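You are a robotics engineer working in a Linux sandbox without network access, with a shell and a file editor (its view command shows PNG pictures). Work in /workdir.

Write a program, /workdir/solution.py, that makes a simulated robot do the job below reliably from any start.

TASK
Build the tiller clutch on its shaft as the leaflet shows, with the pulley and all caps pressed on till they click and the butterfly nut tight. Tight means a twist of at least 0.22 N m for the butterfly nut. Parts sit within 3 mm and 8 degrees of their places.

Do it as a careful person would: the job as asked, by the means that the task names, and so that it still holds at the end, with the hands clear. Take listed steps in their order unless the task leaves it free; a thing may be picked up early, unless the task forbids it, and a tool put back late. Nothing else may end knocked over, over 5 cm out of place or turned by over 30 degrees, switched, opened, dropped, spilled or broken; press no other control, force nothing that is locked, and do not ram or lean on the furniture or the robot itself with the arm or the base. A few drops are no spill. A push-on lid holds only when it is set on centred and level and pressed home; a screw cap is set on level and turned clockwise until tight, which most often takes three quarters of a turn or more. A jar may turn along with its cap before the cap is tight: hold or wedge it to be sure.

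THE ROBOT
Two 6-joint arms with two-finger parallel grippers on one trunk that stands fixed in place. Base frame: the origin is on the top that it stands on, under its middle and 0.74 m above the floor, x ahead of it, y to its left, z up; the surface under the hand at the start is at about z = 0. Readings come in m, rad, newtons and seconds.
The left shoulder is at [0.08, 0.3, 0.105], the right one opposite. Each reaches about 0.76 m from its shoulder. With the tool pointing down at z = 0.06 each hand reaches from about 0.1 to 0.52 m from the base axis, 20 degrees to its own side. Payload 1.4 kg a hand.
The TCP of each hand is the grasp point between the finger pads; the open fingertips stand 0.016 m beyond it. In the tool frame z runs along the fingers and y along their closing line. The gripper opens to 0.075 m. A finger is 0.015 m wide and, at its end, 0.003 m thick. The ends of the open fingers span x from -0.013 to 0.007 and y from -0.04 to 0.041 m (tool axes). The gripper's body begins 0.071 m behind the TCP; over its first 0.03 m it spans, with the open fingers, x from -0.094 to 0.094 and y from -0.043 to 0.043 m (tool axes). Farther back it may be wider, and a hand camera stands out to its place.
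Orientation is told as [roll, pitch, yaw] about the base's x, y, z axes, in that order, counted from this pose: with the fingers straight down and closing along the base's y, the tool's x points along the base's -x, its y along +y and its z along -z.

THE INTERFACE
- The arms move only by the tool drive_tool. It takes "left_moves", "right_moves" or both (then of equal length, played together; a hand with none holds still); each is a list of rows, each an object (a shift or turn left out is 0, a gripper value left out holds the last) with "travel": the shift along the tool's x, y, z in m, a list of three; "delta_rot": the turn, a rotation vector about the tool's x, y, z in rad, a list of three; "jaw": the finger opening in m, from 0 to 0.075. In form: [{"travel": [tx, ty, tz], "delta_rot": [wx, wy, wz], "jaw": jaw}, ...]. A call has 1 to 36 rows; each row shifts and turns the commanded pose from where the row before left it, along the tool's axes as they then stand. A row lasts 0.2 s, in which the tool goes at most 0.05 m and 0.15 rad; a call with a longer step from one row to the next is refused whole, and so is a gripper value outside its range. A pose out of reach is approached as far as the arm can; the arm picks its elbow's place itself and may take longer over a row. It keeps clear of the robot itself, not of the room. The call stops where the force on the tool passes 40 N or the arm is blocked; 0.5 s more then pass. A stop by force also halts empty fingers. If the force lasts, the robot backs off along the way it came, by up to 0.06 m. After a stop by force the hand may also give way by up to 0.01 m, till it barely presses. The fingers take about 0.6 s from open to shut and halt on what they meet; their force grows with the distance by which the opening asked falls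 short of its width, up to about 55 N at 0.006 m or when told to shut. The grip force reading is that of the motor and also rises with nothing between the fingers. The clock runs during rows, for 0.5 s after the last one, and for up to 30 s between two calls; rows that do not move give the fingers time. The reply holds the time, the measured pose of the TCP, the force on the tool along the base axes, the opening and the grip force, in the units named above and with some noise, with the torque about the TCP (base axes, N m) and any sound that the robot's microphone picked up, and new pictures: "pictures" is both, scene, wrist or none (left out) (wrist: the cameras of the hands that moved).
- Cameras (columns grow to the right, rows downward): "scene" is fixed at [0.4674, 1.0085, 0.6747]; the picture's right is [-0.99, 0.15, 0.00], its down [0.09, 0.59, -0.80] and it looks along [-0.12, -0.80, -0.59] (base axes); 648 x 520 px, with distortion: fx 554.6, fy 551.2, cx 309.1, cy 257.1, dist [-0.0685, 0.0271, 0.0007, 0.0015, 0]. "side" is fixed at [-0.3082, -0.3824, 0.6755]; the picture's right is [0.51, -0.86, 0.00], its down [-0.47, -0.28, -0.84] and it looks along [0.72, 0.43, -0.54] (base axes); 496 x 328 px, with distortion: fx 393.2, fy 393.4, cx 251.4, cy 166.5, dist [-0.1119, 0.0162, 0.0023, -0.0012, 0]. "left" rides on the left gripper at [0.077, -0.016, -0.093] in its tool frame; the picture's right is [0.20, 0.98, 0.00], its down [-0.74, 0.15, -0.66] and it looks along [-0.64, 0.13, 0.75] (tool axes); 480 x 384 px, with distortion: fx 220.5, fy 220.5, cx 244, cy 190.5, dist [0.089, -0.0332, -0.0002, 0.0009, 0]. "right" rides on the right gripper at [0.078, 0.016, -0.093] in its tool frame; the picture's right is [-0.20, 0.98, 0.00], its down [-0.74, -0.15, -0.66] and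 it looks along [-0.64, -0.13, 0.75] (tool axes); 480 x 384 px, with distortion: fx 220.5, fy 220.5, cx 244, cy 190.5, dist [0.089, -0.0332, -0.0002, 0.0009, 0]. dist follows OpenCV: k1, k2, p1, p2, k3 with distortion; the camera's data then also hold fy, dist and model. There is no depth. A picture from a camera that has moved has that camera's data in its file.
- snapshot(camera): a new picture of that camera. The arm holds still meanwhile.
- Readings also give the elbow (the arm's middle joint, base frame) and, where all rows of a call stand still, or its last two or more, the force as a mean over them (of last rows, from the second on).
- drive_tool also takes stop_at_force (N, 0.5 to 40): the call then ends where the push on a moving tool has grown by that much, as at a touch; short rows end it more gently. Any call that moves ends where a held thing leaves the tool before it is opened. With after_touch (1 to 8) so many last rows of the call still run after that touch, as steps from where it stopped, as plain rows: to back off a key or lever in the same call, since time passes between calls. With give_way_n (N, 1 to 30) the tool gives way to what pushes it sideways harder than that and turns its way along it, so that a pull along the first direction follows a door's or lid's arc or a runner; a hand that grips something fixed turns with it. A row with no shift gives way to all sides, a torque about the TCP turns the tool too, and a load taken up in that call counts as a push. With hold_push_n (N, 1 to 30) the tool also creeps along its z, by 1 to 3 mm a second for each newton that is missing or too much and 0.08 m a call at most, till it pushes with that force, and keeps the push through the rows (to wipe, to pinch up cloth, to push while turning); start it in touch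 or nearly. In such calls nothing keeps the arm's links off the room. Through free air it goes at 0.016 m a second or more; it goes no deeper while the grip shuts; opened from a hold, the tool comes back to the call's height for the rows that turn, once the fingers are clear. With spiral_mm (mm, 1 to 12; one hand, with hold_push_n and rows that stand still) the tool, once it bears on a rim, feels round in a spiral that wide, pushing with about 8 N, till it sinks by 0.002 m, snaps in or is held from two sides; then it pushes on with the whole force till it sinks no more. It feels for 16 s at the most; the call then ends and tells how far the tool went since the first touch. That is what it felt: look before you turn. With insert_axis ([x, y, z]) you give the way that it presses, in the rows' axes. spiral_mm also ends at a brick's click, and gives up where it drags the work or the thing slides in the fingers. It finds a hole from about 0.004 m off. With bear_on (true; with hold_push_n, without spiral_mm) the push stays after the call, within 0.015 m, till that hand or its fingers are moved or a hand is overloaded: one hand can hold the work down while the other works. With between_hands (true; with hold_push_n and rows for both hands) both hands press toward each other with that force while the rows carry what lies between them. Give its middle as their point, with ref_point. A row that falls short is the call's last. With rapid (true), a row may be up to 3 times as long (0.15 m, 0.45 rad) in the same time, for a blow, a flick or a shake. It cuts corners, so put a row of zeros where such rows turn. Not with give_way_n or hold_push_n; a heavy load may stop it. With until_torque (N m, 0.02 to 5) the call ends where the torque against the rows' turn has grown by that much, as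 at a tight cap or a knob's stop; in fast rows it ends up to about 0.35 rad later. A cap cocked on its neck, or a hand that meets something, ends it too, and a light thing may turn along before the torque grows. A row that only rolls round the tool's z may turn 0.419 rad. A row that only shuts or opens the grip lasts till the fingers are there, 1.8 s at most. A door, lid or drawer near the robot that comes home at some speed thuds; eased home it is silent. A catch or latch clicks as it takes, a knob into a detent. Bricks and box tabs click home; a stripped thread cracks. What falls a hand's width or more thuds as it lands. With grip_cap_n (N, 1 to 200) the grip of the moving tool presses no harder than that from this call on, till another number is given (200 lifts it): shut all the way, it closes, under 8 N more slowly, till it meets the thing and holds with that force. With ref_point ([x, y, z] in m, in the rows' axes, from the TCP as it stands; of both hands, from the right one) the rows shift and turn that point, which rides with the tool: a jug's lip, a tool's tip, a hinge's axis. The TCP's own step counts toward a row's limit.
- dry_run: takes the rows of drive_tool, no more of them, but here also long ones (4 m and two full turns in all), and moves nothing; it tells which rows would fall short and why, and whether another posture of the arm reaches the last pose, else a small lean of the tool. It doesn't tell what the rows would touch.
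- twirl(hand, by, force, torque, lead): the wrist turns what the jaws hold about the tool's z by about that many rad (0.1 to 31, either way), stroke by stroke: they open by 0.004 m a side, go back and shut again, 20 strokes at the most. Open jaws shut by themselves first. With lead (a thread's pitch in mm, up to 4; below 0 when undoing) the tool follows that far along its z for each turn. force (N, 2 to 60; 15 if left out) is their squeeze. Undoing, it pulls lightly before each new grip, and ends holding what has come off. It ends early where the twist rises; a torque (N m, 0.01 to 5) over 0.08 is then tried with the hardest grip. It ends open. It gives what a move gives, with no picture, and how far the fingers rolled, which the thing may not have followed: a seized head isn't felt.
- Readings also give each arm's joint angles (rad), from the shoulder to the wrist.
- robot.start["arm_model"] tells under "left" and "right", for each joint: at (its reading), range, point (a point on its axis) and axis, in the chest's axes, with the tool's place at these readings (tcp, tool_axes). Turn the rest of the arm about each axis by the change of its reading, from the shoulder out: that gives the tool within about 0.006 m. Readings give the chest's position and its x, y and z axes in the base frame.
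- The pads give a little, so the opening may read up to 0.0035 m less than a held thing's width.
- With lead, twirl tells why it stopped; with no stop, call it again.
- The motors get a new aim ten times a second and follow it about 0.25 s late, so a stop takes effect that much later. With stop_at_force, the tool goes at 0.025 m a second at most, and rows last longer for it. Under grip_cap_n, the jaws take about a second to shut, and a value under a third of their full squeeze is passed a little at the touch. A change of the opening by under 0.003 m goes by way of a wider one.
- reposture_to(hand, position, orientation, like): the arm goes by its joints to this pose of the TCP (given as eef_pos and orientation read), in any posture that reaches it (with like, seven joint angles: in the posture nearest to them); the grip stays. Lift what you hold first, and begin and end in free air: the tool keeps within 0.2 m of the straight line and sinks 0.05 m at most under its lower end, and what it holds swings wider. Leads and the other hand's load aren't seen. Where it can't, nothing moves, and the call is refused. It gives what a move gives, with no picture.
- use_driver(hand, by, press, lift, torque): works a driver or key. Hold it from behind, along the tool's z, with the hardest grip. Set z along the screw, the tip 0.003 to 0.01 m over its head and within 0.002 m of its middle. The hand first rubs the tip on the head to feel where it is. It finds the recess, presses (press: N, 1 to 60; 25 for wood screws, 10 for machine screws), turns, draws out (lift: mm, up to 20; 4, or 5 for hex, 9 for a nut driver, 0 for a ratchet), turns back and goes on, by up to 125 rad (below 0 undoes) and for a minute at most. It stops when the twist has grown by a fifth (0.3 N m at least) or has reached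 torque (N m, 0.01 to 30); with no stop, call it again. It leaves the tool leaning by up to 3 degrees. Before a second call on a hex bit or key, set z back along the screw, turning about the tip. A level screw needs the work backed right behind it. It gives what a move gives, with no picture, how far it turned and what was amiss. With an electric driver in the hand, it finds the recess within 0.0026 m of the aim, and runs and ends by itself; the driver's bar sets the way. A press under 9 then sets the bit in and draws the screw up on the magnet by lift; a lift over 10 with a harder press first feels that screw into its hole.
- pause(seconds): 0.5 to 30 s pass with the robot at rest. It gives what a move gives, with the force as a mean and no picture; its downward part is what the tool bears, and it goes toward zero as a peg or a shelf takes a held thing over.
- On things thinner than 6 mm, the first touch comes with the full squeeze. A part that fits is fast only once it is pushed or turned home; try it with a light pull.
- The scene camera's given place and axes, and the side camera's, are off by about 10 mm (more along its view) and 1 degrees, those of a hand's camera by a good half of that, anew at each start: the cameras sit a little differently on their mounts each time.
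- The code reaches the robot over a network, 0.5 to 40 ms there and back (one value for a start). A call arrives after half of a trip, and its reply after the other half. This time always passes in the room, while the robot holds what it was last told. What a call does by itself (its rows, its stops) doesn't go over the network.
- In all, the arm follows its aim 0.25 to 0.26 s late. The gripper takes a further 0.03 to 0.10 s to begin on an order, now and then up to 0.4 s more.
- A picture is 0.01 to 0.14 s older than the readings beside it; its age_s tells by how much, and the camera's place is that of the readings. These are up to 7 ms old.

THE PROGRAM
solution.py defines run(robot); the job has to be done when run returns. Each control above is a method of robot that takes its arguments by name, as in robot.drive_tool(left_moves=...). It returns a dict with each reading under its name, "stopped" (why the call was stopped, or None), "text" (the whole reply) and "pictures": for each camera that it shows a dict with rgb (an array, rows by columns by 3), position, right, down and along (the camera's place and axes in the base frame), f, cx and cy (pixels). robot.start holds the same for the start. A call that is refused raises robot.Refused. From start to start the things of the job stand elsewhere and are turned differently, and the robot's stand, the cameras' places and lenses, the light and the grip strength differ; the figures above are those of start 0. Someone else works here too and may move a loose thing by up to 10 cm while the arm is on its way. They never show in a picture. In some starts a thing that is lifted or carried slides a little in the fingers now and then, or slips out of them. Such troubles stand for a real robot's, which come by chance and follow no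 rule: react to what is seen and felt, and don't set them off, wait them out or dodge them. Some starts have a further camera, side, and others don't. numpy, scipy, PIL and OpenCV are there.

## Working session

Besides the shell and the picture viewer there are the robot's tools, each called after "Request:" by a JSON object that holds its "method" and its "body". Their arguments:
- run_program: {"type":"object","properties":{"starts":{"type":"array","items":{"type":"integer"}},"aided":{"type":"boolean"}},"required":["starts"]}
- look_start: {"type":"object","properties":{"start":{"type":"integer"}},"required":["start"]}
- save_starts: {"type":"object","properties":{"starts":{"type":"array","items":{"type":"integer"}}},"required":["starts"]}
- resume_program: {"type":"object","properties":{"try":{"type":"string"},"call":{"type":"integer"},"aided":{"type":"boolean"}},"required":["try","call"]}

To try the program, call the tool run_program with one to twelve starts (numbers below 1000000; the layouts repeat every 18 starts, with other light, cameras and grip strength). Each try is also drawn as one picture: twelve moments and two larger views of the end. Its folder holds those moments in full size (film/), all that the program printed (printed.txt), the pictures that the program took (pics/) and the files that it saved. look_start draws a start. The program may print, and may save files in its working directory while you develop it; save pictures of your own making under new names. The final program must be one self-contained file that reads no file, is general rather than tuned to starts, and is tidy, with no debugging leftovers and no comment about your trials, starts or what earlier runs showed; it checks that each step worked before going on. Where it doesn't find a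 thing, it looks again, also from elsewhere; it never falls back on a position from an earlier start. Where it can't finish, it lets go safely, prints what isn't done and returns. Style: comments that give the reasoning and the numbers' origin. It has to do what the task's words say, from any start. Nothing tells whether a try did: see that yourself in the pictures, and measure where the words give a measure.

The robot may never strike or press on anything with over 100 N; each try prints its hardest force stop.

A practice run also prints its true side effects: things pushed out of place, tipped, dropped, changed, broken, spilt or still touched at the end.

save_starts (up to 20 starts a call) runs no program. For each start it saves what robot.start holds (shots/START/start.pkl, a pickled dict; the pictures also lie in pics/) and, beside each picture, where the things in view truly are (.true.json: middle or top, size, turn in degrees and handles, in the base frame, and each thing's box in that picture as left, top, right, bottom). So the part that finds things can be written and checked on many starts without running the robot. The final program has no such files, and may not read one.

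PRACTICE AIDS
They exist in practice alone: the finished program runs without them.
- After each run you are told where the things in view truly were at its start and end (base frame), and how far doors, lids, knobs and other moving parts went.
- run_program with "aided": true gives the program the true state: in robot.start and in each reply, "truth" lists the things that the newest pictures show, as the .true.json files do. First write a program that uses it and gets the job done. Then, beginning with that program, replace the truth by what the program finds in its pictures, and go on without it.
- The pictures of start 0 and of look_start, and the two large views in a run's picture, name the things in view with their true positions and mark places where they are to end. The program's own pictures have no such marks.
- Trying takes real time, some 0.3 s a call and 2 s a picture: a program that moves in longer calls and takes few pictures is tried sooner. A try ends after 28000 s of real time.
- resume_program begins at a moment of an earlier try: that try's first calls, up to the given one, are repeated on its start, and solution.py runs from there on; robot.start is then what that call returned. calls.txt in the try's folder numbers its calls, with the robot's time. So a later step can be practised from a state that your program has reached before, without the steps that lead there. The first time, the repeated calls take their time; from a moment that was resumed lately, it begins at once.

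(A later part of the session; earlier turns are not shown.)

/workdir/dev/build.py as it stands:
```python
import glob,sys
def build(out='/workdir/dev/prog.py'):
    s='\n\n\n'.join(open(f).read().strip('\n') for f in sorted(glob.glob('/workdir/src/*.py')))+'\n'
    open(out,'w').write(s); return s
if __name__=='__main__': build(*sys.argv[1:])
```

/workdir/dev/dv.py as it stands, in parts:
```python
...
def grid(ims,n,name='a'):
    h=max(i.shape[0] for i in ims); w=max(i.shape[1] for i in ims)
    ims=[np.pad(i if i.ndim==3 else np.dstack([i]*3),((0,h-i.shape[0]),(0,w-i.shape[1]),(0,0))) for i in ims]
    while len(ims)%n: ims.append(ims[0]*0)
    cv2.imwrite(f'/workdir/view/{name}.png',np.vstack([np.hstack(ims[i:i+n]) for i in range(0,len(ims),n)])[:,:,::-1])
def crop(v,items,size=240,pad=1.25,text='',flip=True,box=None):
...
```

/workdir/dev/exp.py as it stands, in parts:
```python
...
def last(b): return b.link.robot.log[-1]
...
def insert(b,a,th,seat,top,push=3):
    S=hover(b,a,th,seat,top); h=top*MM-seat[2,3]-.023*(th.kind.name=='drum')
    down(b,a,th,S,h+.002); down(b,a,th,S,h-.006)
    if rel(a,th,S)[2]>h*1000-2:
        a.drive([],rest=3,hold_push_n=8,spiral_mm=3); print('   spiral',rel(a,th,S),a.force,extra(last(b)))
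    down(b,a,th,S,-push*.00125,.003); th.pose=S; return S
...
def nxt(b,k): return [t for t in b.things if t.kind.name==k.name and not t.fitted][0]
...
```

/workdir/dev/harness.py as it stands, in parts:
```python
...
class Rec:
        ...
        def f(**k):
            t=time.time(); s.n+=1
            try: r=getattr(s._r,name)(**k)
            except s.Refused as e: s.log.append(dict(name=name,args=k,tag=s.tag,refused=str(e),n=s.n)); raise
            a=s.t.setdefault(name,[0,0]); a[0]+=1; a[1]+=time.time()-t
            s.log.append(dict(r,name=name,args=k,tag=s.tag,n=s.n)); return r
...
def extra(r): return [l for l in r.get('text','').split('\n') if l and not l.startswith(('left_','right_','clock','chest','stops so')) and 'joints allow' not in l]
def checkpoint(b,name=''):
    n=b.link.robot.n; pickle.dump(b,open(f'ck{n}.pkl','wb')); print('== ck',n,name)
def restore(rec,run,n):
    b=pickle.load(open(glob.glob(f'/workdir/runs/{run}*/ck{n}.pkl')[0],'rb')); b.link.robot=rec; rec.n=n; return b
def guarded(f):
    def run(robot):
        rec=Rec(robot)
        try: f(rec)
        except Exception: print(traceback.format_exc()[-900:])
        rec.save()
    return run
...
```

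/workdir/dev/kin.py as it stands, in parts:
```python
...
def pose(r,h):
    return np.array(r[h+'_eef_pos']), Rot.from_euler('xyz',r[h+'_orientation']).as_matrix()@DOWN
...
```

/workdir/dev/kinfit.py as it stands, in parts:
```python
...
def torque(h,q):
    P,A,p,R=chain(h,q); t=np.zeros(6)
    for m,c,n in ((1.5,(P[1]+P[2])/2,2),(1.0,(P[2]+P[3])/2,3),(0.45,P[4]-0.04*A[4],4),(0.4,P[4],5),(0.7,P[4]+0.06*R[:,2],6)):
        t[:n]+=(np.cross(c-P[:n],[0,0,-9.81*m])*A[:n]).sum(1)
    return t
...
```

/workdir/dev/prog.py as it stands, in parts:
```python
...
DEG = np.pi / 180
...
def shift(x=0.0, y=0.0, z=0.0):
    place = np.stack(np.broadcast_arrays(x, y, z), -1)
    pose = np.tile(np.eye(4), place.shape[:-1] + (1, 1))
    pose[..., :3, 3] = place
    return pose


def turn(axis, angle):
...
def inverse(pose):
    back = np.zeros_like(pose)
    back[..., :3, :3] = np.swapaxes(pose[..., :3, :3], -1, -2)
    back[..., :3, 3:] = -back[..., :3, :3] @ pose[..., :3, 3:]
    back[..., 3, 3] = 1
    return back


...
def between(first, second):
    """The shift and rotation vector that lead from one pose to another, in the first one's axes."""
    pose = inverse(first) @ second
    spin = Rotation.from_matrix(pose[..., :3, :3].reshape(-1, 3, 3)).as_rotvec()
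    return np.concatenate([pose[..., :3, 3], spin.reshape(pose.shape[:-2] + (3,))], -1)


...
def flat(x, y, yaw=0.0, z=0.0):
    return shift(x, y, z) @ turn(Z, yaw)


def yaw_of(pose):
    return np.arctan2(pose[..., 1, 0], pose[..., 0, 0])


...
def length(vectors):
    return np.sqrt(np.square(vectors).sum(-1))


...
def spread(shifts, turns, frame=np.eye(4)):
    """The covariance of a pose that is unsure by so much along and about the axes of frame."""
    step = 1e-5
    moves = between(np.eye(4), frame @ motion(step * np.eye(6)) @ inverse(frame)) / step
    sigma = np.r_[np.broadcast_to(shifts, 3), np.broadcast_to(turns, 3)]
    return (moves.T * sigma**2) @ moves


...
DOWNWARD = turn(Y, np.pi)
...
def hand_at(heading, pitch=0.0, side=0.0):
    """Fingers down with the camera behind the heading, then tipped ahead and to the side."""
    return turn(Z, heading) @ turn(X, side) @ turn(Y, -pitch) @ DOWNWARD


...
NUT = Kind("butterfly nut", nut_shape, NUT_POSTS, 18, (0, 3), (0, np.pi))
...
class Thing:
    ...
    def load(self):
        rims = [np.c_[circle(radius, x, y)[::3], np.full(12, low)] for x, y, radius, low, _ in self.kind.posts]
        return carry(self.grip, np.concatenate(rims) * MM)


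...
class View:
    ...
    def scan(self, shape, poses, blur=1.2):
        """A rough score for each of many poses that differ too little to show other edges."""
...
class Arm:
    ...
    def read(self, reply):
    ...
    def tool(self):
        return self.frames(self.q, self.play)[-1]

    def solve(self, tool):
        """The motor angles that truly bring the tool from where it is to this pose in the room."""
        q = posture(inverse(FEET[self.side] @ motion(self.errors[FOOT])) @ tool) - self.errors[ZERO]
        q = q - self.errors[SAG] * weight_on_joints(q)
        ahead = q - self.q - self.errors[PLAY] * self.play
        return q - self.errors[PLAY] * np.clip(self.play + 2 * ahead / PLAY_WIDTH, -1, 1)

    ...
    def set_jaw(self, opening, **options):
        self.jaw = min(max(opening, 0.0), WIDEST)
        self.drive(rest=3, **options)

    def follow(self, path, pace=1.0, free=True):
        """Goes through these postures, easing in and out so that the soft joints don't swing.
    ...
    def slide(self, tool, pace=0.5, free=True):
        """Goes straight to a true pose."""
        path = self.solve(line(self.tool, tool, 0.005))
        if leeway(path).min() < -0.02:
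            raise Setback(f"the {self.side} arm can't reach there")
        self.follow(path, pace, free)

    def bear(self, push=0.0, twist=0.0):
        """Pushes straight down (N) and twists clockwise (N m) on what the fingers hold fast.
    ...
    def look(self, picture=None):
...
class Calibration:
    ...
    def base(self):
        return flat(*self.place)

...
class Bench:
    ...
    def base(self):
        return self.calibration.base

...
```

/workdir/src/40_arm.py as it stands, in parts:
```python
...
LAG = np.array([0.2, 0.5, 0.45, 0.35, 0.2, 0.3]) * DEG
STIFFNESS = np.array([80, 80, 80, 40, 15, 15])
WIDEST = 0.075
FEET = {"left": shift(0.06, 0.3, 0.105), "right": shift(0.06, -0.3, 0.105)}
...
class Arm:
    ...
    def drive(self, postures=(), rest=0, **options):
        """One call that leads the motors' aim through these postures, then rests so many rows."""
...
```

Request:
{"method": "resume_program", "body": {"try": "020_start29", "call": 374, "aided": true}}

```text
start 29: the program ran to its end; ended at 508 s after 0 calls; force stops 0; side effects: none; picture: runs/027_start29/film.png
truly, at the start (base frame, m): clutch shoe middle [0.196, 0.214, 0.007], turned -21.0 degrees; clutch shoe middle [0.432, 0.045, 0.007], turned 177.0 degrees; clutch shoe middle [0.232, 0.436, 0.007], turned -96.0 degrees; thrust washer middle [0.398, 0.227, 0.023], turned -104.0 degrees; bearing sleeve middle [0.422, -0.181, 0.014], turned 136.0 degrees; clutch drum middle [0.309, -0.168, 0.025], turned -88.0 degrees; top washer middle [0.385, 0.173, 0.023], turned -104.0 degrees; pin cap middle [0.251, 0.325, 0.005], turned 177.0 degrees; pin cap middle [0.332, 0.314, 0.005], turned 143.0 degrees; pin cap middle [0.181, 0.136, 0.005], turned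 150.0 degrees; belt pulley middle [0.424, -0.274, 0.009], turned -19.0 degrees; butterfly nut middle [0.211, -0.202, 0.011], turned 60.0 degrees; thread cap middle [0.219, -0.065, 0.007], turned 87.0 degrees; washer peg board middle [0.391, 0.2, 0.014], turned -104.0 degrees; clutch leaflet middle [0.594, 0.173, 0.133], turned -94.0 degrees
truly, at the end (base frame, m): clutch drum middle [0.305, 0.051, 0.071], turned -61.0 degrees; top washer middle [0.305, 0.051, 0.099], turned -83.0 degrees; belt pulley middle [0.305, 0.051, 0.081], turned 30.0 degrees; butterfly nut middle [0.211, -0.202, 0.011], turned 60.0 degrees; thread cap middle [0.219, -0.065, 0.007], turned 87.0 degrees; washer peg board middle [0.389, 0.201, 0.014], turned -104.0 degrees
Traceback (most recent call last):
  File "/workdir/dev/harness.py", line 25, in run
    try: f(rec)
         ~^^^^^
  File "solution.py", line 6, in run
    b=restore(rec,'020',374); l,r=b.arms; a=r; th=nxt(b,NUT); th.kind=NUT
  File "/workdir/dev/harness.py", line 21, in restore
    b=pickle.load(open(glob.glob(f'/workdir/runs/{run}*/ck{n}.pkl')[0],'rb')); b.link.robot=rec; rec.n=n; return b
AttributeError: Can't get attribute 'washer_shape' on <module 'prog' from '/workdir/dev/prog.py'>

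{} cpu 0
```

```bash
cd /workdir && python3 - <<'E'
s=open('/workdir/dev/harness.py').read()
a=s.index("def restore"); b=s.index("def guarded")
s=s[:a]+'''class Old(tuple):
    def __new__(c,*a): return tuple.__new__(c,a)
class U(pickle.Unpickler):
    def find_class(s,m,n):
        if n=='Kind': return Old
        try: return super().find_class(m,n)
        except AttributeError: return print
def restore(rec,run,n):
    b=U(open(glob.glob(f'/workdir/runs/{run}*/ck{n}.pkl')[0],'rb')).load(); b.link.robot=rec
    if rec: rec.n=n
    K={k.name:k for k in vars(prog).values() if isinstance(k,Kind)}
    for t in b.things: t.kind=K[t.kind[0]]
    return b
'''+s[b:]
open('/workdir/dev/harness.py','w').write(s)
E
cd dev; python3 -c "
from exp import *
print(len(restore(None,'020',374).things))"
```

```text
14
```

Request:
{"method": "resume_program", "body": {"try": "020_start29", "call": 374, "aided": true}}

```text
start 29: the program ran to its end; ended at 578 s after 42 calls; force stops 0; side effects: clutch nut is still touched; picture: runs/028_start29/film.png
truly, at the start (base frame, m): clutch shoe middle [0.196, 0.214, 0.007], turned -21.0 degrees; clutch shoe middle [0.432, 0.045, 0.007], turned 177.0 degrees; clutch shoe middle [0.232, 0.436, 0.007], turned -96.0 degrees; thrust washer middle [0.398, 0.227, 0.023], turned -104.0 degrees; bearing sleeve middle [0.422, -0.181, 0.014], turned 136.0 degrees; clutch drum middle [0.309, -0.168, 0.025], turned -88.0 degrees; top washer middle [0.385, 0.173, 0.023], turned -104.0 degrees; pin cap middle [0.251, 0.325, 0.005], turned 177.0 degrees; pin cap middle [0.332, 0.314, 0.005], turned 143.0 degrees; pin cap middle [0.181, 0.136, 0.005], turned 150.0 degrees; belt pulley middle [0.424, -0.274, 0.009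], turned -19.0 degrees; butterfly nut middle [0.211, -0.202, 0.011], turned 60.0 degrees; thread cap middle [0.219, -0.065, 0.007], turned 87.0 degrees; washer peg board middle [0.391, 0.2, 0.014], turned -104.0 degrees; clutch leaflet middle [0.594, 0.173, 0.133], turned -94.0 degrees
truly, at the end (base frame, m): clutch drum middle [0.305, 0.051, 0.071], turned -61.0 degrees; top washer middle [0.305, 0.051, 0.099], turned -83.0 degrees; belt pulley middle [0.305, 0.051, 0.081], turned 30.0 degrees; butterfly nut middle [0.305, 0.05, 0.119], turned -118.0 degrees; thread cap middle [0.219, -0.065, 0.007], turned 87.0 degrees; washer peg board middle [0.389, 0.201, 0.014], turned -104.0 degrees; clutch leaflet middle [0.594, 0.173, 0.133], turned -94.0 degrees
butterfly nut gap 8.2 at [-0.06 -0.    0.33] 2nd look [-0.07  0.54  0.51] open 0.0168 0.0168 50.2 inhand [-0.53  0.25  0.18] ['taken']
butterfly nut gap 40.0 at [-1.85  0.62  0.39] 2nd look [ 0.19 -0.89 -0.76] open 0.0168 0.0168 50.1 inhand [-0.14 -0.52  0.28] ['taken']
== ck 397 
hover [  0.2   -0.12 131.11] 35 [ 1.3 -1.   1.1] [0.01 0.   0.03] 0.0168 [] [([0.306, 0.051, 0.143], 35.0, 0)]
peck [ -0.07  -0.31 117.38] 35 [ 1.8 -1.8  0. ] [-0.01  0.03  0.  ] 0.0168 [] [([0.305, 0.051, 0.129], 35.0, 0)]
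== ck 401 
down [ -0.27  -0.63 110.56] 35 [ 0.2 -0.9  0.4] [-0.02  0.02 -0.04] 0.0168 [] [([0.305, 0.05, 0.122], 35.0, 0)]
down [ -0.32  -1.35 107.94] 35 [ 2.  -2.8  3.9] [0.18 0.27 0.01] 0.0168 [] [([0.305, 0.05, 0.119], 35.0, 0)]
down [ -0.08  -1.17 107.38] 35 [ 1.2 -1.   6.8] [0.11 0.07 0.03] 0.0168 [] [([0.305, 0.05, 0.119], 35.0, 0)]
down [  0.2   -1.14 107.31] 35 [ 0.1 -2.7  8.5] [0.16 0.12 0.05] 0.0168 [] [([0.305, 0.05, 0.119], 35.0, 0)]
== ck 405 
turn [ -0.37  -0.59 107.54] 18 [ 1.  -2.4  2.7] [ 0.02 -0.02  0.03] 0.0168 [] [([0.305, 0.05, 0.119], 18.0, 0)]
turn [ -0.97  -0.47 107.51] 1 [-0.1 -1.9  2.7] [0.   0.08 0.09] 0.0168 [] [([0.305, 0.05, 0.119], 1.0, 0)]
turn [ -1.02   0.01 107.33] -16 [-0.6 -1.4  0. ] [-0.02  0.01  0.07] 0.0168 [] [([0.305, 0.05, 0.119], -16.0, 0)]
turn [ -1.09   0.34 107.25] -33 [ 0.6 -1.3  2.3] [0.01 0.11 0.01] 0.0168 [] [([0.305, 0.05, 0.119], -32.0, 0)]
turn [ -1.3    0.1  107.27] -51 [-1.2  0.1  1.4] [-0.06  0.06  0.01] 0.0168 [] [([0.305, 0.05, 0.119], -50.0, 0)]
turn [ -1.04   0.12 107.27] -67 [-0.7  0.8  0.4] [-0.1   0.05  0.06] 0.0168 [] [([0.305, 0.05, 0.119], -67.0, 0)]
turn [ -0.81   0.62 107.38] -85 [-0.8  0.9  0.4] [-0.01  0.13  0.03] 0.0168 [] [([0.305, 0.05, 0.119], -84.0, 0)]
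turn [ -0.88   0.3  107.23] -102 [-0.8  0.6  1.2] [-0.04  0.13  0.03] 0.0168 [] [([0.305, 0.05, 0.119], -101.0, 0)]
turn [ -0.59   0.55 107.28] -119 [-1.1  0.5  0.3] [0.15 0.17 0.04] 0.0168 [] [([0.305, 0.05, 0.119], -118.0, 0)]
== ck 415 
{'drive_tool': (33, 67), 'snapshot': (9, 8)} cpu 1
```

```bash
cd /workdir && cat > solution.py <<'E'
import sys; sys.path.insert(0,'/workdir/dev')
from exp import *
def nt(b): return [(t['centre'][2],t['yaw'],t['tilt']) for t in last(b)['truth'] if t['name'] in('butterfly nut','belt pulley')]
@guarded
def run(rec):
    b=restore(rec,'028',405); l,r=b.arms; a=l; th=nxt(b,NUT)
    rad=np.arctan2(*(b.base-FEET['left'])[1::-1,3]); th.pose=a.tool@th.grip; a.bear(); a.set_jaw(.03); a.slide(shift(z=.035)@a.tool); a.jaw=0
    c=b.base[:2,3]; at=lambda an,z: shift(c[0]+.0155*np.cos(an),c[1]+.0155*np.sin(an),z)@hand_at(rad,.37)@inverse(FINGERTIPS)
    an=yaw_of(th.pose)+np.pi/2; a.slide(at(an,.145)); a.slide(at(an,.135),.2); a.slide(at(an,.116),.2,False); print((a.tool-at(an,.116))[:3,3]*1000,a.opening,nt(b)); a.look()
    for k in range(20):
        a.follow(a.solve(at(an-np.linspace(0,np.pi,19)[1:],.116)),.17,False); an-=np.pi; e=(a.tool-at(an,.116))[:3,3]*1000; print(k,e,a.force,extra(last(b)),nt(b))
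        if length(e[:2])>9: break
    a.bear(); checkpoint(b); a.slide(shift(z=.04)@a.tool); a.set_jaw(.05); th.pose=b.base@shift(z=.0993); v=a.look()
    G=th.pose@turn(Z,np.arange(0,180,4)*DEG); g=G[v.scan(nut_shape,G).argmax()]; f=v.fit(nut_shape,g,spread(.002,[.005,.005,.1])); print(f.score,between(b.base,f.pose)*K6,yaw_of(f.pose)/DEG,nt(b)); th.pose=f.pose; checkpoint(b)
    grid([crop(v,[(nut_shape,f.pose)],400,3)],1)
E
```

```text
(no output)
```

Request:
{"method": "resume_program", "body": {"try": "028_start29", "call": 405, "aided": true}}

```text
start 29: the program ran to its end; ended at 580 s after 12 calls; force stops 0; side effects: none; picture: runs/029_start29/film.png
truly, at the start (base frame, m): clutch shoe middle [0.196, 0.214, 0.007], turned -21.0 degrees; clutch shoe middle [0.432, 0.045, 0.007], turned 177.0 degrees; clutch shoe middle [0.232, 0.436, 0.007], turned -96.0 degrees; thrust washer middle [0.398, 0.227, 0.023], turned -104.0 degrees; bearing sleeve middle [0.422, -0.181, 0.014], turned 136.0 degrees; clutch drum middle [0.309, -0.168, 0.025], turned -88.0 degrees; top washer middle [0.385, 0.173, 0.023], turned -104.0 degrees; pin cap middle [0.251, 0.325, 0.005], turned 177.0 degrees; pin cap middle [0.332, 0.314, 0.005], turned 143.0 degrees; pin cap middle [0.181, 0.136, 0.005], turned 150.0 degrees; belt pulley middle [0.424, -0.274, 0.009], turned -19.0 degrees; butterfly nut middle [0.211, -0.202, 0.011], turned 60.0 degrees; thread cap middle [0.219, -0.065, 0.007], turned 87.0 degrees; washer peg board middle [0.391, 0.2, 0.014], turned -104.0 degrees; clutch leaflet middle [0.594, 0.173, 0.133], turned -94.0 degrees
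truly, at the end (base frame, m): clutch drum middle [0.305, 0.051, 0.071], turned -61.0 degrees; top washer middle [0.305, 0.051, 0.099], turned -83.0 degrees; belt pulley middle [0.305, 0.051, 0.081], turned 30.0 degrees; butterfly nut middle [0.305, 0.05, 0.119], turned 13.0 degrees; thread cap middle [0.219, -0.065, 0.007], turned 87.0 degrees; washer peg board middle [0.389, 0.201, 0.014], turned -104.0 degrees; clutch leaflet middle [0.594, 0.173, 0.133], turned -94.0 degrees
[-0.04  0.57  0.83] 0.0 [(0.081, 30.0, 0), (0.119, 35.0, 0)]
0 [-4.75 22.96 -0.2 ] [1.  3.7 2. ] [] [(0.081, 30.0, 0), (0.119, 13.0, 0)]
== ck 414 
0.16968330187679426 [-0.1   0.38 99.61  0.01 -0.02 -3.39] -4.3233188457961935 [(0.081, 30.0, 0), (0.119, 13.0, 0)]
== ck 417 
{'drive_tool': (10, 21), 'snapshot': (2, 2)} cpu 0
```

```bash
cd /workdir && sed -i 's/STIFFNESS = np.array(\[80, 80, 80, 40, 15, 15\])/STIFFNESS = np.array([80, 80, 80, 10, 10, 10])/' src/40_arm.py && python3 dev/build.py && cat > solution.py <<'E'
import sys; sys.path.insert(0,'/workdir/dev')
from exp import *
def nt(b): return [(t['centre'][2],t['yaw'],t['tilt']) for t in last(b)['truth'] if t['name'] in('butterfly nut','belt pulley')]
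@guarded
def run(rec):
    b=restore(rec,'028',415); l,r=b.arms; a=l; th=nxt(b,NUT)
    rad=np.arctan2(*(b.base-FEET['left'])[1::-1,3]); head=yaw_of(inverse(th.grip)@DOWNWARD)
    at=lambda z,h: flat(*b.base[:2,3],rad+h-head,z)@inverse(th.grip)
    hd=lambda: (yaw_of(a.tool@DOWNWARD)-rad)/DEG
    z=.1075
    for k in range(22):
        a.bear(); a.set_jaw(.054); z-=.0005; a.follow(a.solve(at(z,np.linspace(hd()*DEG,1.15,20))),1); a.set_jaw(0,grip_cap_n=20); a.drive(rest=2); o=a.opening,nt(b)[-1][1]
        st=a.drive(a.solve(at(z-.001,np.linspace(1.15,-1.15,24)[1:]))+a.bias,until_torque=.15); print(k,o,round(hd()),a.opening,a.force,a.torque[2],extra(last(b)),nt(b))
        if st: break
        checkpoint(b)
    a.bear(); a.set_jaw(0,grip_cap_n=200); checkpoint(b)
    for t in (.1,.2,.3,.3,.4,.4,.5,.5,.7,.7,1,1,1.5,2):
        a.bear(0,t); print(t,round(hd(),1),a.opening,a.force,a.torque[2],extra(last(b)),nt(b))
        if t==.5: checkpoint(b)
E
```

```text
(no output)
```

Request:
{"method": "resume_program", "body": {"try": "028_start29", "call": 415, "aided": true}}

```text
start 29: the program ran to its end; ended at 896 s after 118 calls; force stops 0; side effects: clutch nut is still touched; picture: runs/030_start29/film.png
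truly, at the start (base frame, m): clutch shoe middle [0.196, 0.214, 0.007], turned -21.0 degrees; clutch shoe middle [0.432, 0.045, 0.007], turned 177.0 degrees; clutch shoe middle [0.232, 0.436, 0.007], turned -96.0 degrees; thrust washer middle [0.398, 0.227, 0.023], turned -104.0 degrees; bearing sleeve middle [0.422, -0.181, 0.014], turned 136.0 degrees; clutch drum middle [0.309, -0.168, 0.025], turned -88.0 degrees; top washer middle [0.385, 0.173, 0.023], turned -104.0 degrees; pin cap middle [0.251, 0.325, 0.005], turned 177.0 degrees; pin cap middle [0.332, 0.314, 0.005], turned 143.0 degrees; pin cap middle [0.181, 0.136, 0.005], turned 150.0 degrees; belt pulley middle [0.424, -0.274, 0.009], turned -19.0 degrees; butterfly nut middle [0.211, -0.202, 0.011], turned 60.0 degrees; thread cap middle [0.219, -0.065, 0.007], turned 87.0 degrees; washer peg board middle [0.391, 0.2, 0.014], turned -104.0 degrees; clutch leaflet middle [0.594, 0.173, 0.133], turned -94.0 degrees
truly, at the end (base frame, m): clutch drum middle [0.305, 0.051, 0.071], turned -66.0 degrees; top washer middle [0.305, 0.051, 0.098], turned -103.0 degrees; belt pulley middle [0.305, 0.051, 0.081], turned 25.0 degrees; butterfly nut middle [0.305, 0.05, 0.11], turned -40.0 degrees; thread cap middle [0.219, -0.065, 0.007], turned 87.0 degrees; washer peg board middle [0.389, 0.201, 0.014], turned -104.0 degrees; clutch leaflet middle [0.594, 0.173, 0.133], turned -94.0 degrees
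.1  0.1 -0.7] 0.04 [] [(0.081, 30.0, 0), (0.116, -127.0, 0)]
== ck 451 
6 (0.017, -132.0) -66 0.017 [-1.8  1.2  0.2] 0.02 [] [(0.081, 30.0, 0), (0.115, 97.0, 0)]
== ck 457 
7 (0.0384, 97.0) -65 0.0383 [-0.7 -0.5 -0.5] 0.06 [] [(0.081, 30.0, 0), (0.115, -35.0, 0)]
== ck 463 
8 (0.0171, -5.0) -66 0.0168 [-1.2  0.7  0.4] 0.04 [] [(0.081, 30.0, 0), (0.114, -127.0, 0)]
== ck 469 
9 (0.017, -131.0) -66 0.017 [-2.4  0.4  0.4] 0.04 [] [(0.081, 30.0, 0), (0.114, 97.0, 0)]
== ck 475 
10 (0.0382, 96.0) -65 0.038 [-2.2 -0.4 -1.9] 0.07 [] [(0.081, 30.0, 0), (0.113, -36.0, 0)]
== ck 481 
11 (0.0169, -1.0) -66 0.0168 [-0.8 -0.5  0.2] 0.02 [] [(0.081, 30.0, 0), (0.113, -127.0, 0)]
== ck 487 
12 (0.0171, -131.0) -66 0.0171 [-2.5  1.1 -0.6] 0.06 [] [(0.081, 30.0, 0), (0.112, 98.0, 0)]
== ck 493 
13 (0.0383, 97.0) -66 0.0382 [-1.5 -0.1 -1. ] 0.06 [] [(0.081, 30.0, 0), (0.112, -35.0, 0)]
== ck 499 
14 (0.0171, -6.0) -65 0.0168 [-0.2 -0.3  0.1] 0.03 [] [(0.081, 30.0, 0), (0.111, -127.0, 0)]
== ck 505 
15 (0.0171, -130.0) -65 0.0171 [-1.8 -0.6  0. ] 0.03 [] [(0.081, 30.0, 0), (0.111, 98.0, 0)]
== ck 511 
16 (0.0384, 98.0) -38 0.0377 [ 0.9 -1.3  1.3] -0.06 ['stopped in row 20 (left hand): the torque grew by the amount asked; the commanded pose is now the measured one'] [(0.081, 29.0, 0), (0.11, -11.0, 0)]
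== ck 519 
0.1 -37.3 0.0371 [-3.16  1.45 -0.02] 0.08 [] [(0.081, 29.0, 0), (0.11, -11.0, 0)]
0.2 -37.5 0.0371 [-2.55  1.29  0.31] 0.11 [] [(0.081, 29.0, 0), (0.11, -11.0, 0)]
0.3 -37.7 0.0371 [-1.99  0.99  0.15] 0.08 [] [(0.081, 29.0, 0), (0.11, -11.0, 0)]
0.3 -38.0 0.0371 [-2.71  1.61  0.25] 0.07 [] [(0.081, 29.0, 0), (0.11, -12.0, 0)]
0.4 -38.3 0.037 [-1.41  1.4   0.06] 0.08 [] [(0.081, 29.0, 0), (0.11, -12.0, 0)]
0.4 -38.7 0.037 [-1.07  1.19  0.09] 0.12 [] [(0.081, 29.0, 0), (0.11, -13.0, 0)]
0.5 -39.6 0.037 [-1.91  1.39  0.06] 0.12 [] [(0.081, 28.0, 0), (0.11, -14.0, 0)]
== ck 526 
0.5 -40.4 0.037 [-1.75  1.2  -0.11] 0.12 [] [(0.081, 28.0, 0), (0.11, -15.0, 0)]
== ck 527 
0.7 -42.3 0.037 [-2.13  1.48  0.11] 0.13 [] [(0.081, 28.0, 0), (0.11, -17.0, 0)]
0.7 -44.1 0.037 [-2.26  1.94  0.06] 0.08 [] [(0.081, 28.0, 0), (0.11, -19.0, 0)]
1 -47.5 0.0369 [-0.35  1.26 -0.11] 0.13 [] [(0.081, 27.0, 0), (0.11, -22.0, 0)]
1 -50.7 0.0369 [ 0.11  1.56 -0.21] 0.12 [] [(0.081, 27.0, 0), (0.11, -25.0, 0)]
1.5 -56.5 0.0369 [1.04 1.26 0.17] 0.16 [] [(0.081, 26.0, 0), (0.11, -31.0, 0)]
2 -65.3 0.0369 [1.   1.58 0.47] 0.18 [] [(0.081, 25.0, 0), (0.11, -40.0, 0)]
{'drive_tool': (118, 307)} cpu 1
```

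```bash
cd /workdir && ls && ls src dev && wc -l src/*.py dev/*.py && cat src/00_head.py src/10_frames.py
```

```text
dev
pics
runs
shots
solution.py
src
start0
view
dev:
B.pkl
__pycache__
build.py
cal.pkl
calib0.py
cam.py
dims.py
dv.py
edge.py
exp.py
fingfit.py
fiterr.py
fix.pkl
fixfit.py
harness.py
kin.py
kinfit.py
p8.pkl
p9.pkl
plan_test.py
prog.py
sfm.py
sfm11.pkl
sfm2.py
sfm29.pkl
sfm29b.pkl
survey.py
sweep.py
t1.py
t10.py
t2.py
t3.py
t4.py
t5.py
t6.py
t7.py
t8.py
t9.py
v1.py

src:
00_head.py
10_frames.py
20_shapes.py
25_parts.py
27_kinds.py
28_steps.py
30_views.py
40_arm.py
50_finding.py
60_room.py
70_bench.py
80_planning.py
    11 src/00_head.py
   161 src/10_frames.py
    83 src/20_shapes.py
   117 src/25_parts.py
    42 src/27_kinds.py
    23 src/28_steps.py
   128 src/30_views.py
   269 src/40_arm.py
    77 src/50_finding.py
   171 src/60_room.py
   115 src/70_bench.py
    77 src/80_planning.py
     5 dev/build.py
    17 dev/calib0.py
    31 dev/cam.py
    33 dev/dims.py
    39 dev/dv.py
    56 dev/edge.py
    59 dev/exp.py
    43 dev/fingfit.py
    21 dev/fiterr.py
    67 dev/fixfit.py
    52 dev/harness.py
    67 dev/kin.py
    41 dev/kinfit.py
    25 dev/plan_test.py
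  1296 dev/prog.py
    75 dev/sfm.py
     4 dev/sfm2.py
     6 dev/survey.py
     8 dev/sweep.py
     5 dev/t1.py
    14 dev/t10.py
    33 dev/t2.py
    33 dev/t3.py
    20 dev/t4.py
    16 dev/t5.py
    18 dev/t6.py
     9 dev/t7.py
     4 dev/t8.py
    15 dev/t9.py
     7 dev/v1.py
  3393 total
"""Builds the tiller clutch on its shaft."""

from collections import namedtuple
from copy import copy
from functools import partial

import cv2
import numpy as np
from scipy.sparse.csgraph import dijkstra
from scipy.spatial import cKDTree
from scipy.spatial.transform import Rotation
# --------------------------------------------------------------------------------------------
# Frames. A pose is a 4 x 4 matrix; every helper also takes whole stacks of them.
# --------------------------------------------------------------------------------------------

MM = 0.001
DEG = np.pi / 180
X, Y, Z = 0, 1, 2


def shift(x=0.0, y=0.0, z=0.0):
    place = np.stack(np.broadcast_arrays(x, y, z), -1)
    pose = np.tile(np.eye(4), place.shape[:-1] + (1, 1))
    pose[..., :3, 3] = place
    return pose


def turn(axis, angle):
    i, j = (axis + 1) % 3, (axis + 2) % 3
    pose = np.tile(np.eye(4), np.shape(angle) + (1, 1))
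    pose[..., i, i] = pose[..., j, j] = np.cos(angle)
    pose[..., j, i] = np.sin(angle)
    pose[..., i, j] = -pose[..., j, i]
    return pose


def inverse(pose):
    back = np.zeros_like(pose)
    back[..., :3, :3] = np.swapaxes(pose[..., :3, :3], -1, -2)
    back[..., :3, 3:] = -back[..., :3, :3] @ pose[..., :3, 3:]
    back[..., 3, 3] = 1
    return back


def motion(six):
    """The pose for six numbers: a shift and a rotation vector."""
    six = np.array(six, float)
    pose = shift(six[..., 0], six[..., 1], six[..., 2])
    spin = Rotation.from_rotvec(six[..., 3:].reshape(-1, 3))
    pose[..., :3, :3] = spin.as_matrix().reshape(six.shape[:-1] + (3, 3))
    return pose


def between(first, second):
    """The shift and rotation vector that lead from one pose to another, in the first one's axes."""
    pose = inverse(first) @ second
    spin = Rotation.from_matrix(pose[..., :3, :3].reshape(-1, 3, 3)).as_rotvec()
    return np.concatenate([pose[..., :3, 3], spin.reshape(pose.shape[:-2] + (3,))], -1)


def carry(pose, points):
    """Points given in a pose's frame, told in the frame that the pose is given in."""
    return np.asarray(points) @ np.swapaxes(pose[..., :3, :3], -1, -2) + pose[..., None, :3, 3]


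def flat(x, y, yaw=0.0, z=0.0):
    return shift(x, y, z) @ turn(Z, yaw)


def yaw_of(pose):
    return np.arctan2(pose[..., 1, 0], pose[..., 0, 0])


def lean_of(pose):
    return np.arccos(np.clip(pose[..., 2, 2], -1, 1))


def length(vectors):
    return np.sqrt(np.square(vectors).sum(-1))


def unit(vectors):
    return vectors / np.maximum(length(vectors), 1e-12)[..., None]


def apart(first, second):
    """The distance between two poses as seen from above."""
    return length(first[..., :2, 3] - second[..., :2, 3])


def combinations(*choices):
    """Every way to take one value from each list, as one array for each list."""
    return [values.ravel() for values in np.meshgrid(*choices, indexing="ij")]


def spread(shifts, turns, frame=np.eye(4)):
    """The covariance of a pose that is unsure by so much along and about the axes of frame."""
    step = 1e-5
    moves = between(np.eye(4), frame @ motion(step * np.eye(6)) @ inverse(frame)) / step
    sigma = np.r_[np.broadcast_to(shifts, 3), np.broadcast_to(turns, 3)]
    return (moves.T * sigma**2) @ moves


# --------------------------------------------------------------------------------------------
# The arm as its motors tell it. Lengths and ranges are those of robot.start["arm_model"].
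# --------------------------------------------------------------------------------------------

SHOULDER = 0.02
UPPER_ARM = 0.264
FOREARM = (-0.06, 0.245)
WRIST = 0.074
WRIST_TO_TOOL = shift(0.044, 0, 0.1664)
LOWEST = np.array([-2.58, -1.536, 0.035, -1.536, -1.536, -2.06])
HIGHEST = np.array([2.58, 2.06, 3.05, 1.536, 1.536, 2.06])
STRAIGHT_ELBOW = -np.arctan2(*FOREARM)
DOWNWARD = turn(Y, np.pi)


def links(q):
    """The frames of upper arm, forearm, wrist, hand and tool, in the frame of the arm's foot."""
    upper = turn(Z, q[..., 0]) @ shift(SHOULDER) @ turn(Y, q[..., 1])
    fore = upper @ shift(z=UPPER_ARM) @ turn(Y, q[..., 2])
    wrist = fore @ shift(FOREARM[0], 0, FOREARM[1]) @ turn(Y, q[..., 3])
    hand = wrist @ shift(z=WRIST) @ turn(X, q[..., 4])
    return upper, fore, wrist, hand, hand @ turn(Z, q[..., 5]) @ WRIST_TO_TOOL


def posture(tool):
    """The elbow-up joint angles for a tool pose in the foot's frame; NaN where it is too far."""
    x, y, z = np.moveaxis((tool @ inverse(WRIST_TO_TOOL))[..., :3, 3], -1, 0)
    swing = np.arctan2(y, x)
    rest = turn(Z, -swing) @ tool
    pitch = np.arctan2(rest[..., 0, 2], rest[..., 2, 2]) % (2 * np.pi)
    out = np.hypot(x, y) - SHOULDER - WRIST * np.sin(pitch)
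    up = z - WRIST * np.cos(pitch)
    fore = np.hypot(*FOREARM)
    cosine = (out**2 + up**2 - UPPER_ARM**2 - fore**2) / (2 * UPPER_ARM * fore)
    bend = np.arccos(np.where(abs(cosine) <= 1, cosine, np.nan))
    shoulder = np.arctan2(out, up) - np.arctan2(fore * np.sin(bend), UPPER_ARM + fore * cosine)
    elbow = bend + STRAIGHT_ELBOW
    side = np.arcsin(np.clip(-rest[..., 1, 2], -1, 1))
    roll = np.arctan2(rest[..., 1, 0], rest[..., 1, 1])
    return np.stack([swing, shoulder, elbow, pitch - shoulder - elbow, side, roll], -1)


def leeway(q):
    """How far the nearest joint is from the end of its range (rad); below zero if beyond."""
    return np.nan_to_num(np.minimum(q - LOWEST, HIGHEST - q).min(-1), nan=-1.0)


def weight_on_joints(q):
    """The torque of the arm's own weight at each joint, from rough link masses in kg."""
    frames = links(q)
    shoulder, elbow, wrist, hand = (frame[..., :3, 3] for frame in frames[:4])
    axes = [frames[0][..., :3, Y]] * 3 + [frames[3][..., :3, X]]
    masses = (
        (1.5, (shoulder + elbow) / 2, 1),
        (1.0, (elbow + wrist) / 2, 2),
        (0.85, hand - 0.02 * axes[3], 3),
        (0.7, hand + 0.06 * frames[3][..., :3, Z], 4),
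    )
    torque = np.zeros(q.shape)
    for mass, centre, bearers in masses:
        for joint in range(bearers):
            lever, axis = centre - frames[joint][..., :3, 3], axes[joint]
            torque[..., joint + 1] += 9.81 * mass * (lever[..., X] * axis[..., Y] - lever[..., Y] * axis[..., X])
    return torque


def hand_at(heading, pitch=0.0, side=0.0):
    """Fingers down with the camera behind the heading, then tipped ahead and to the side."""
    return turn(Z, heading) @ turn(X, side) @ turn(Y, -pitch) @ DOWNWARD
```

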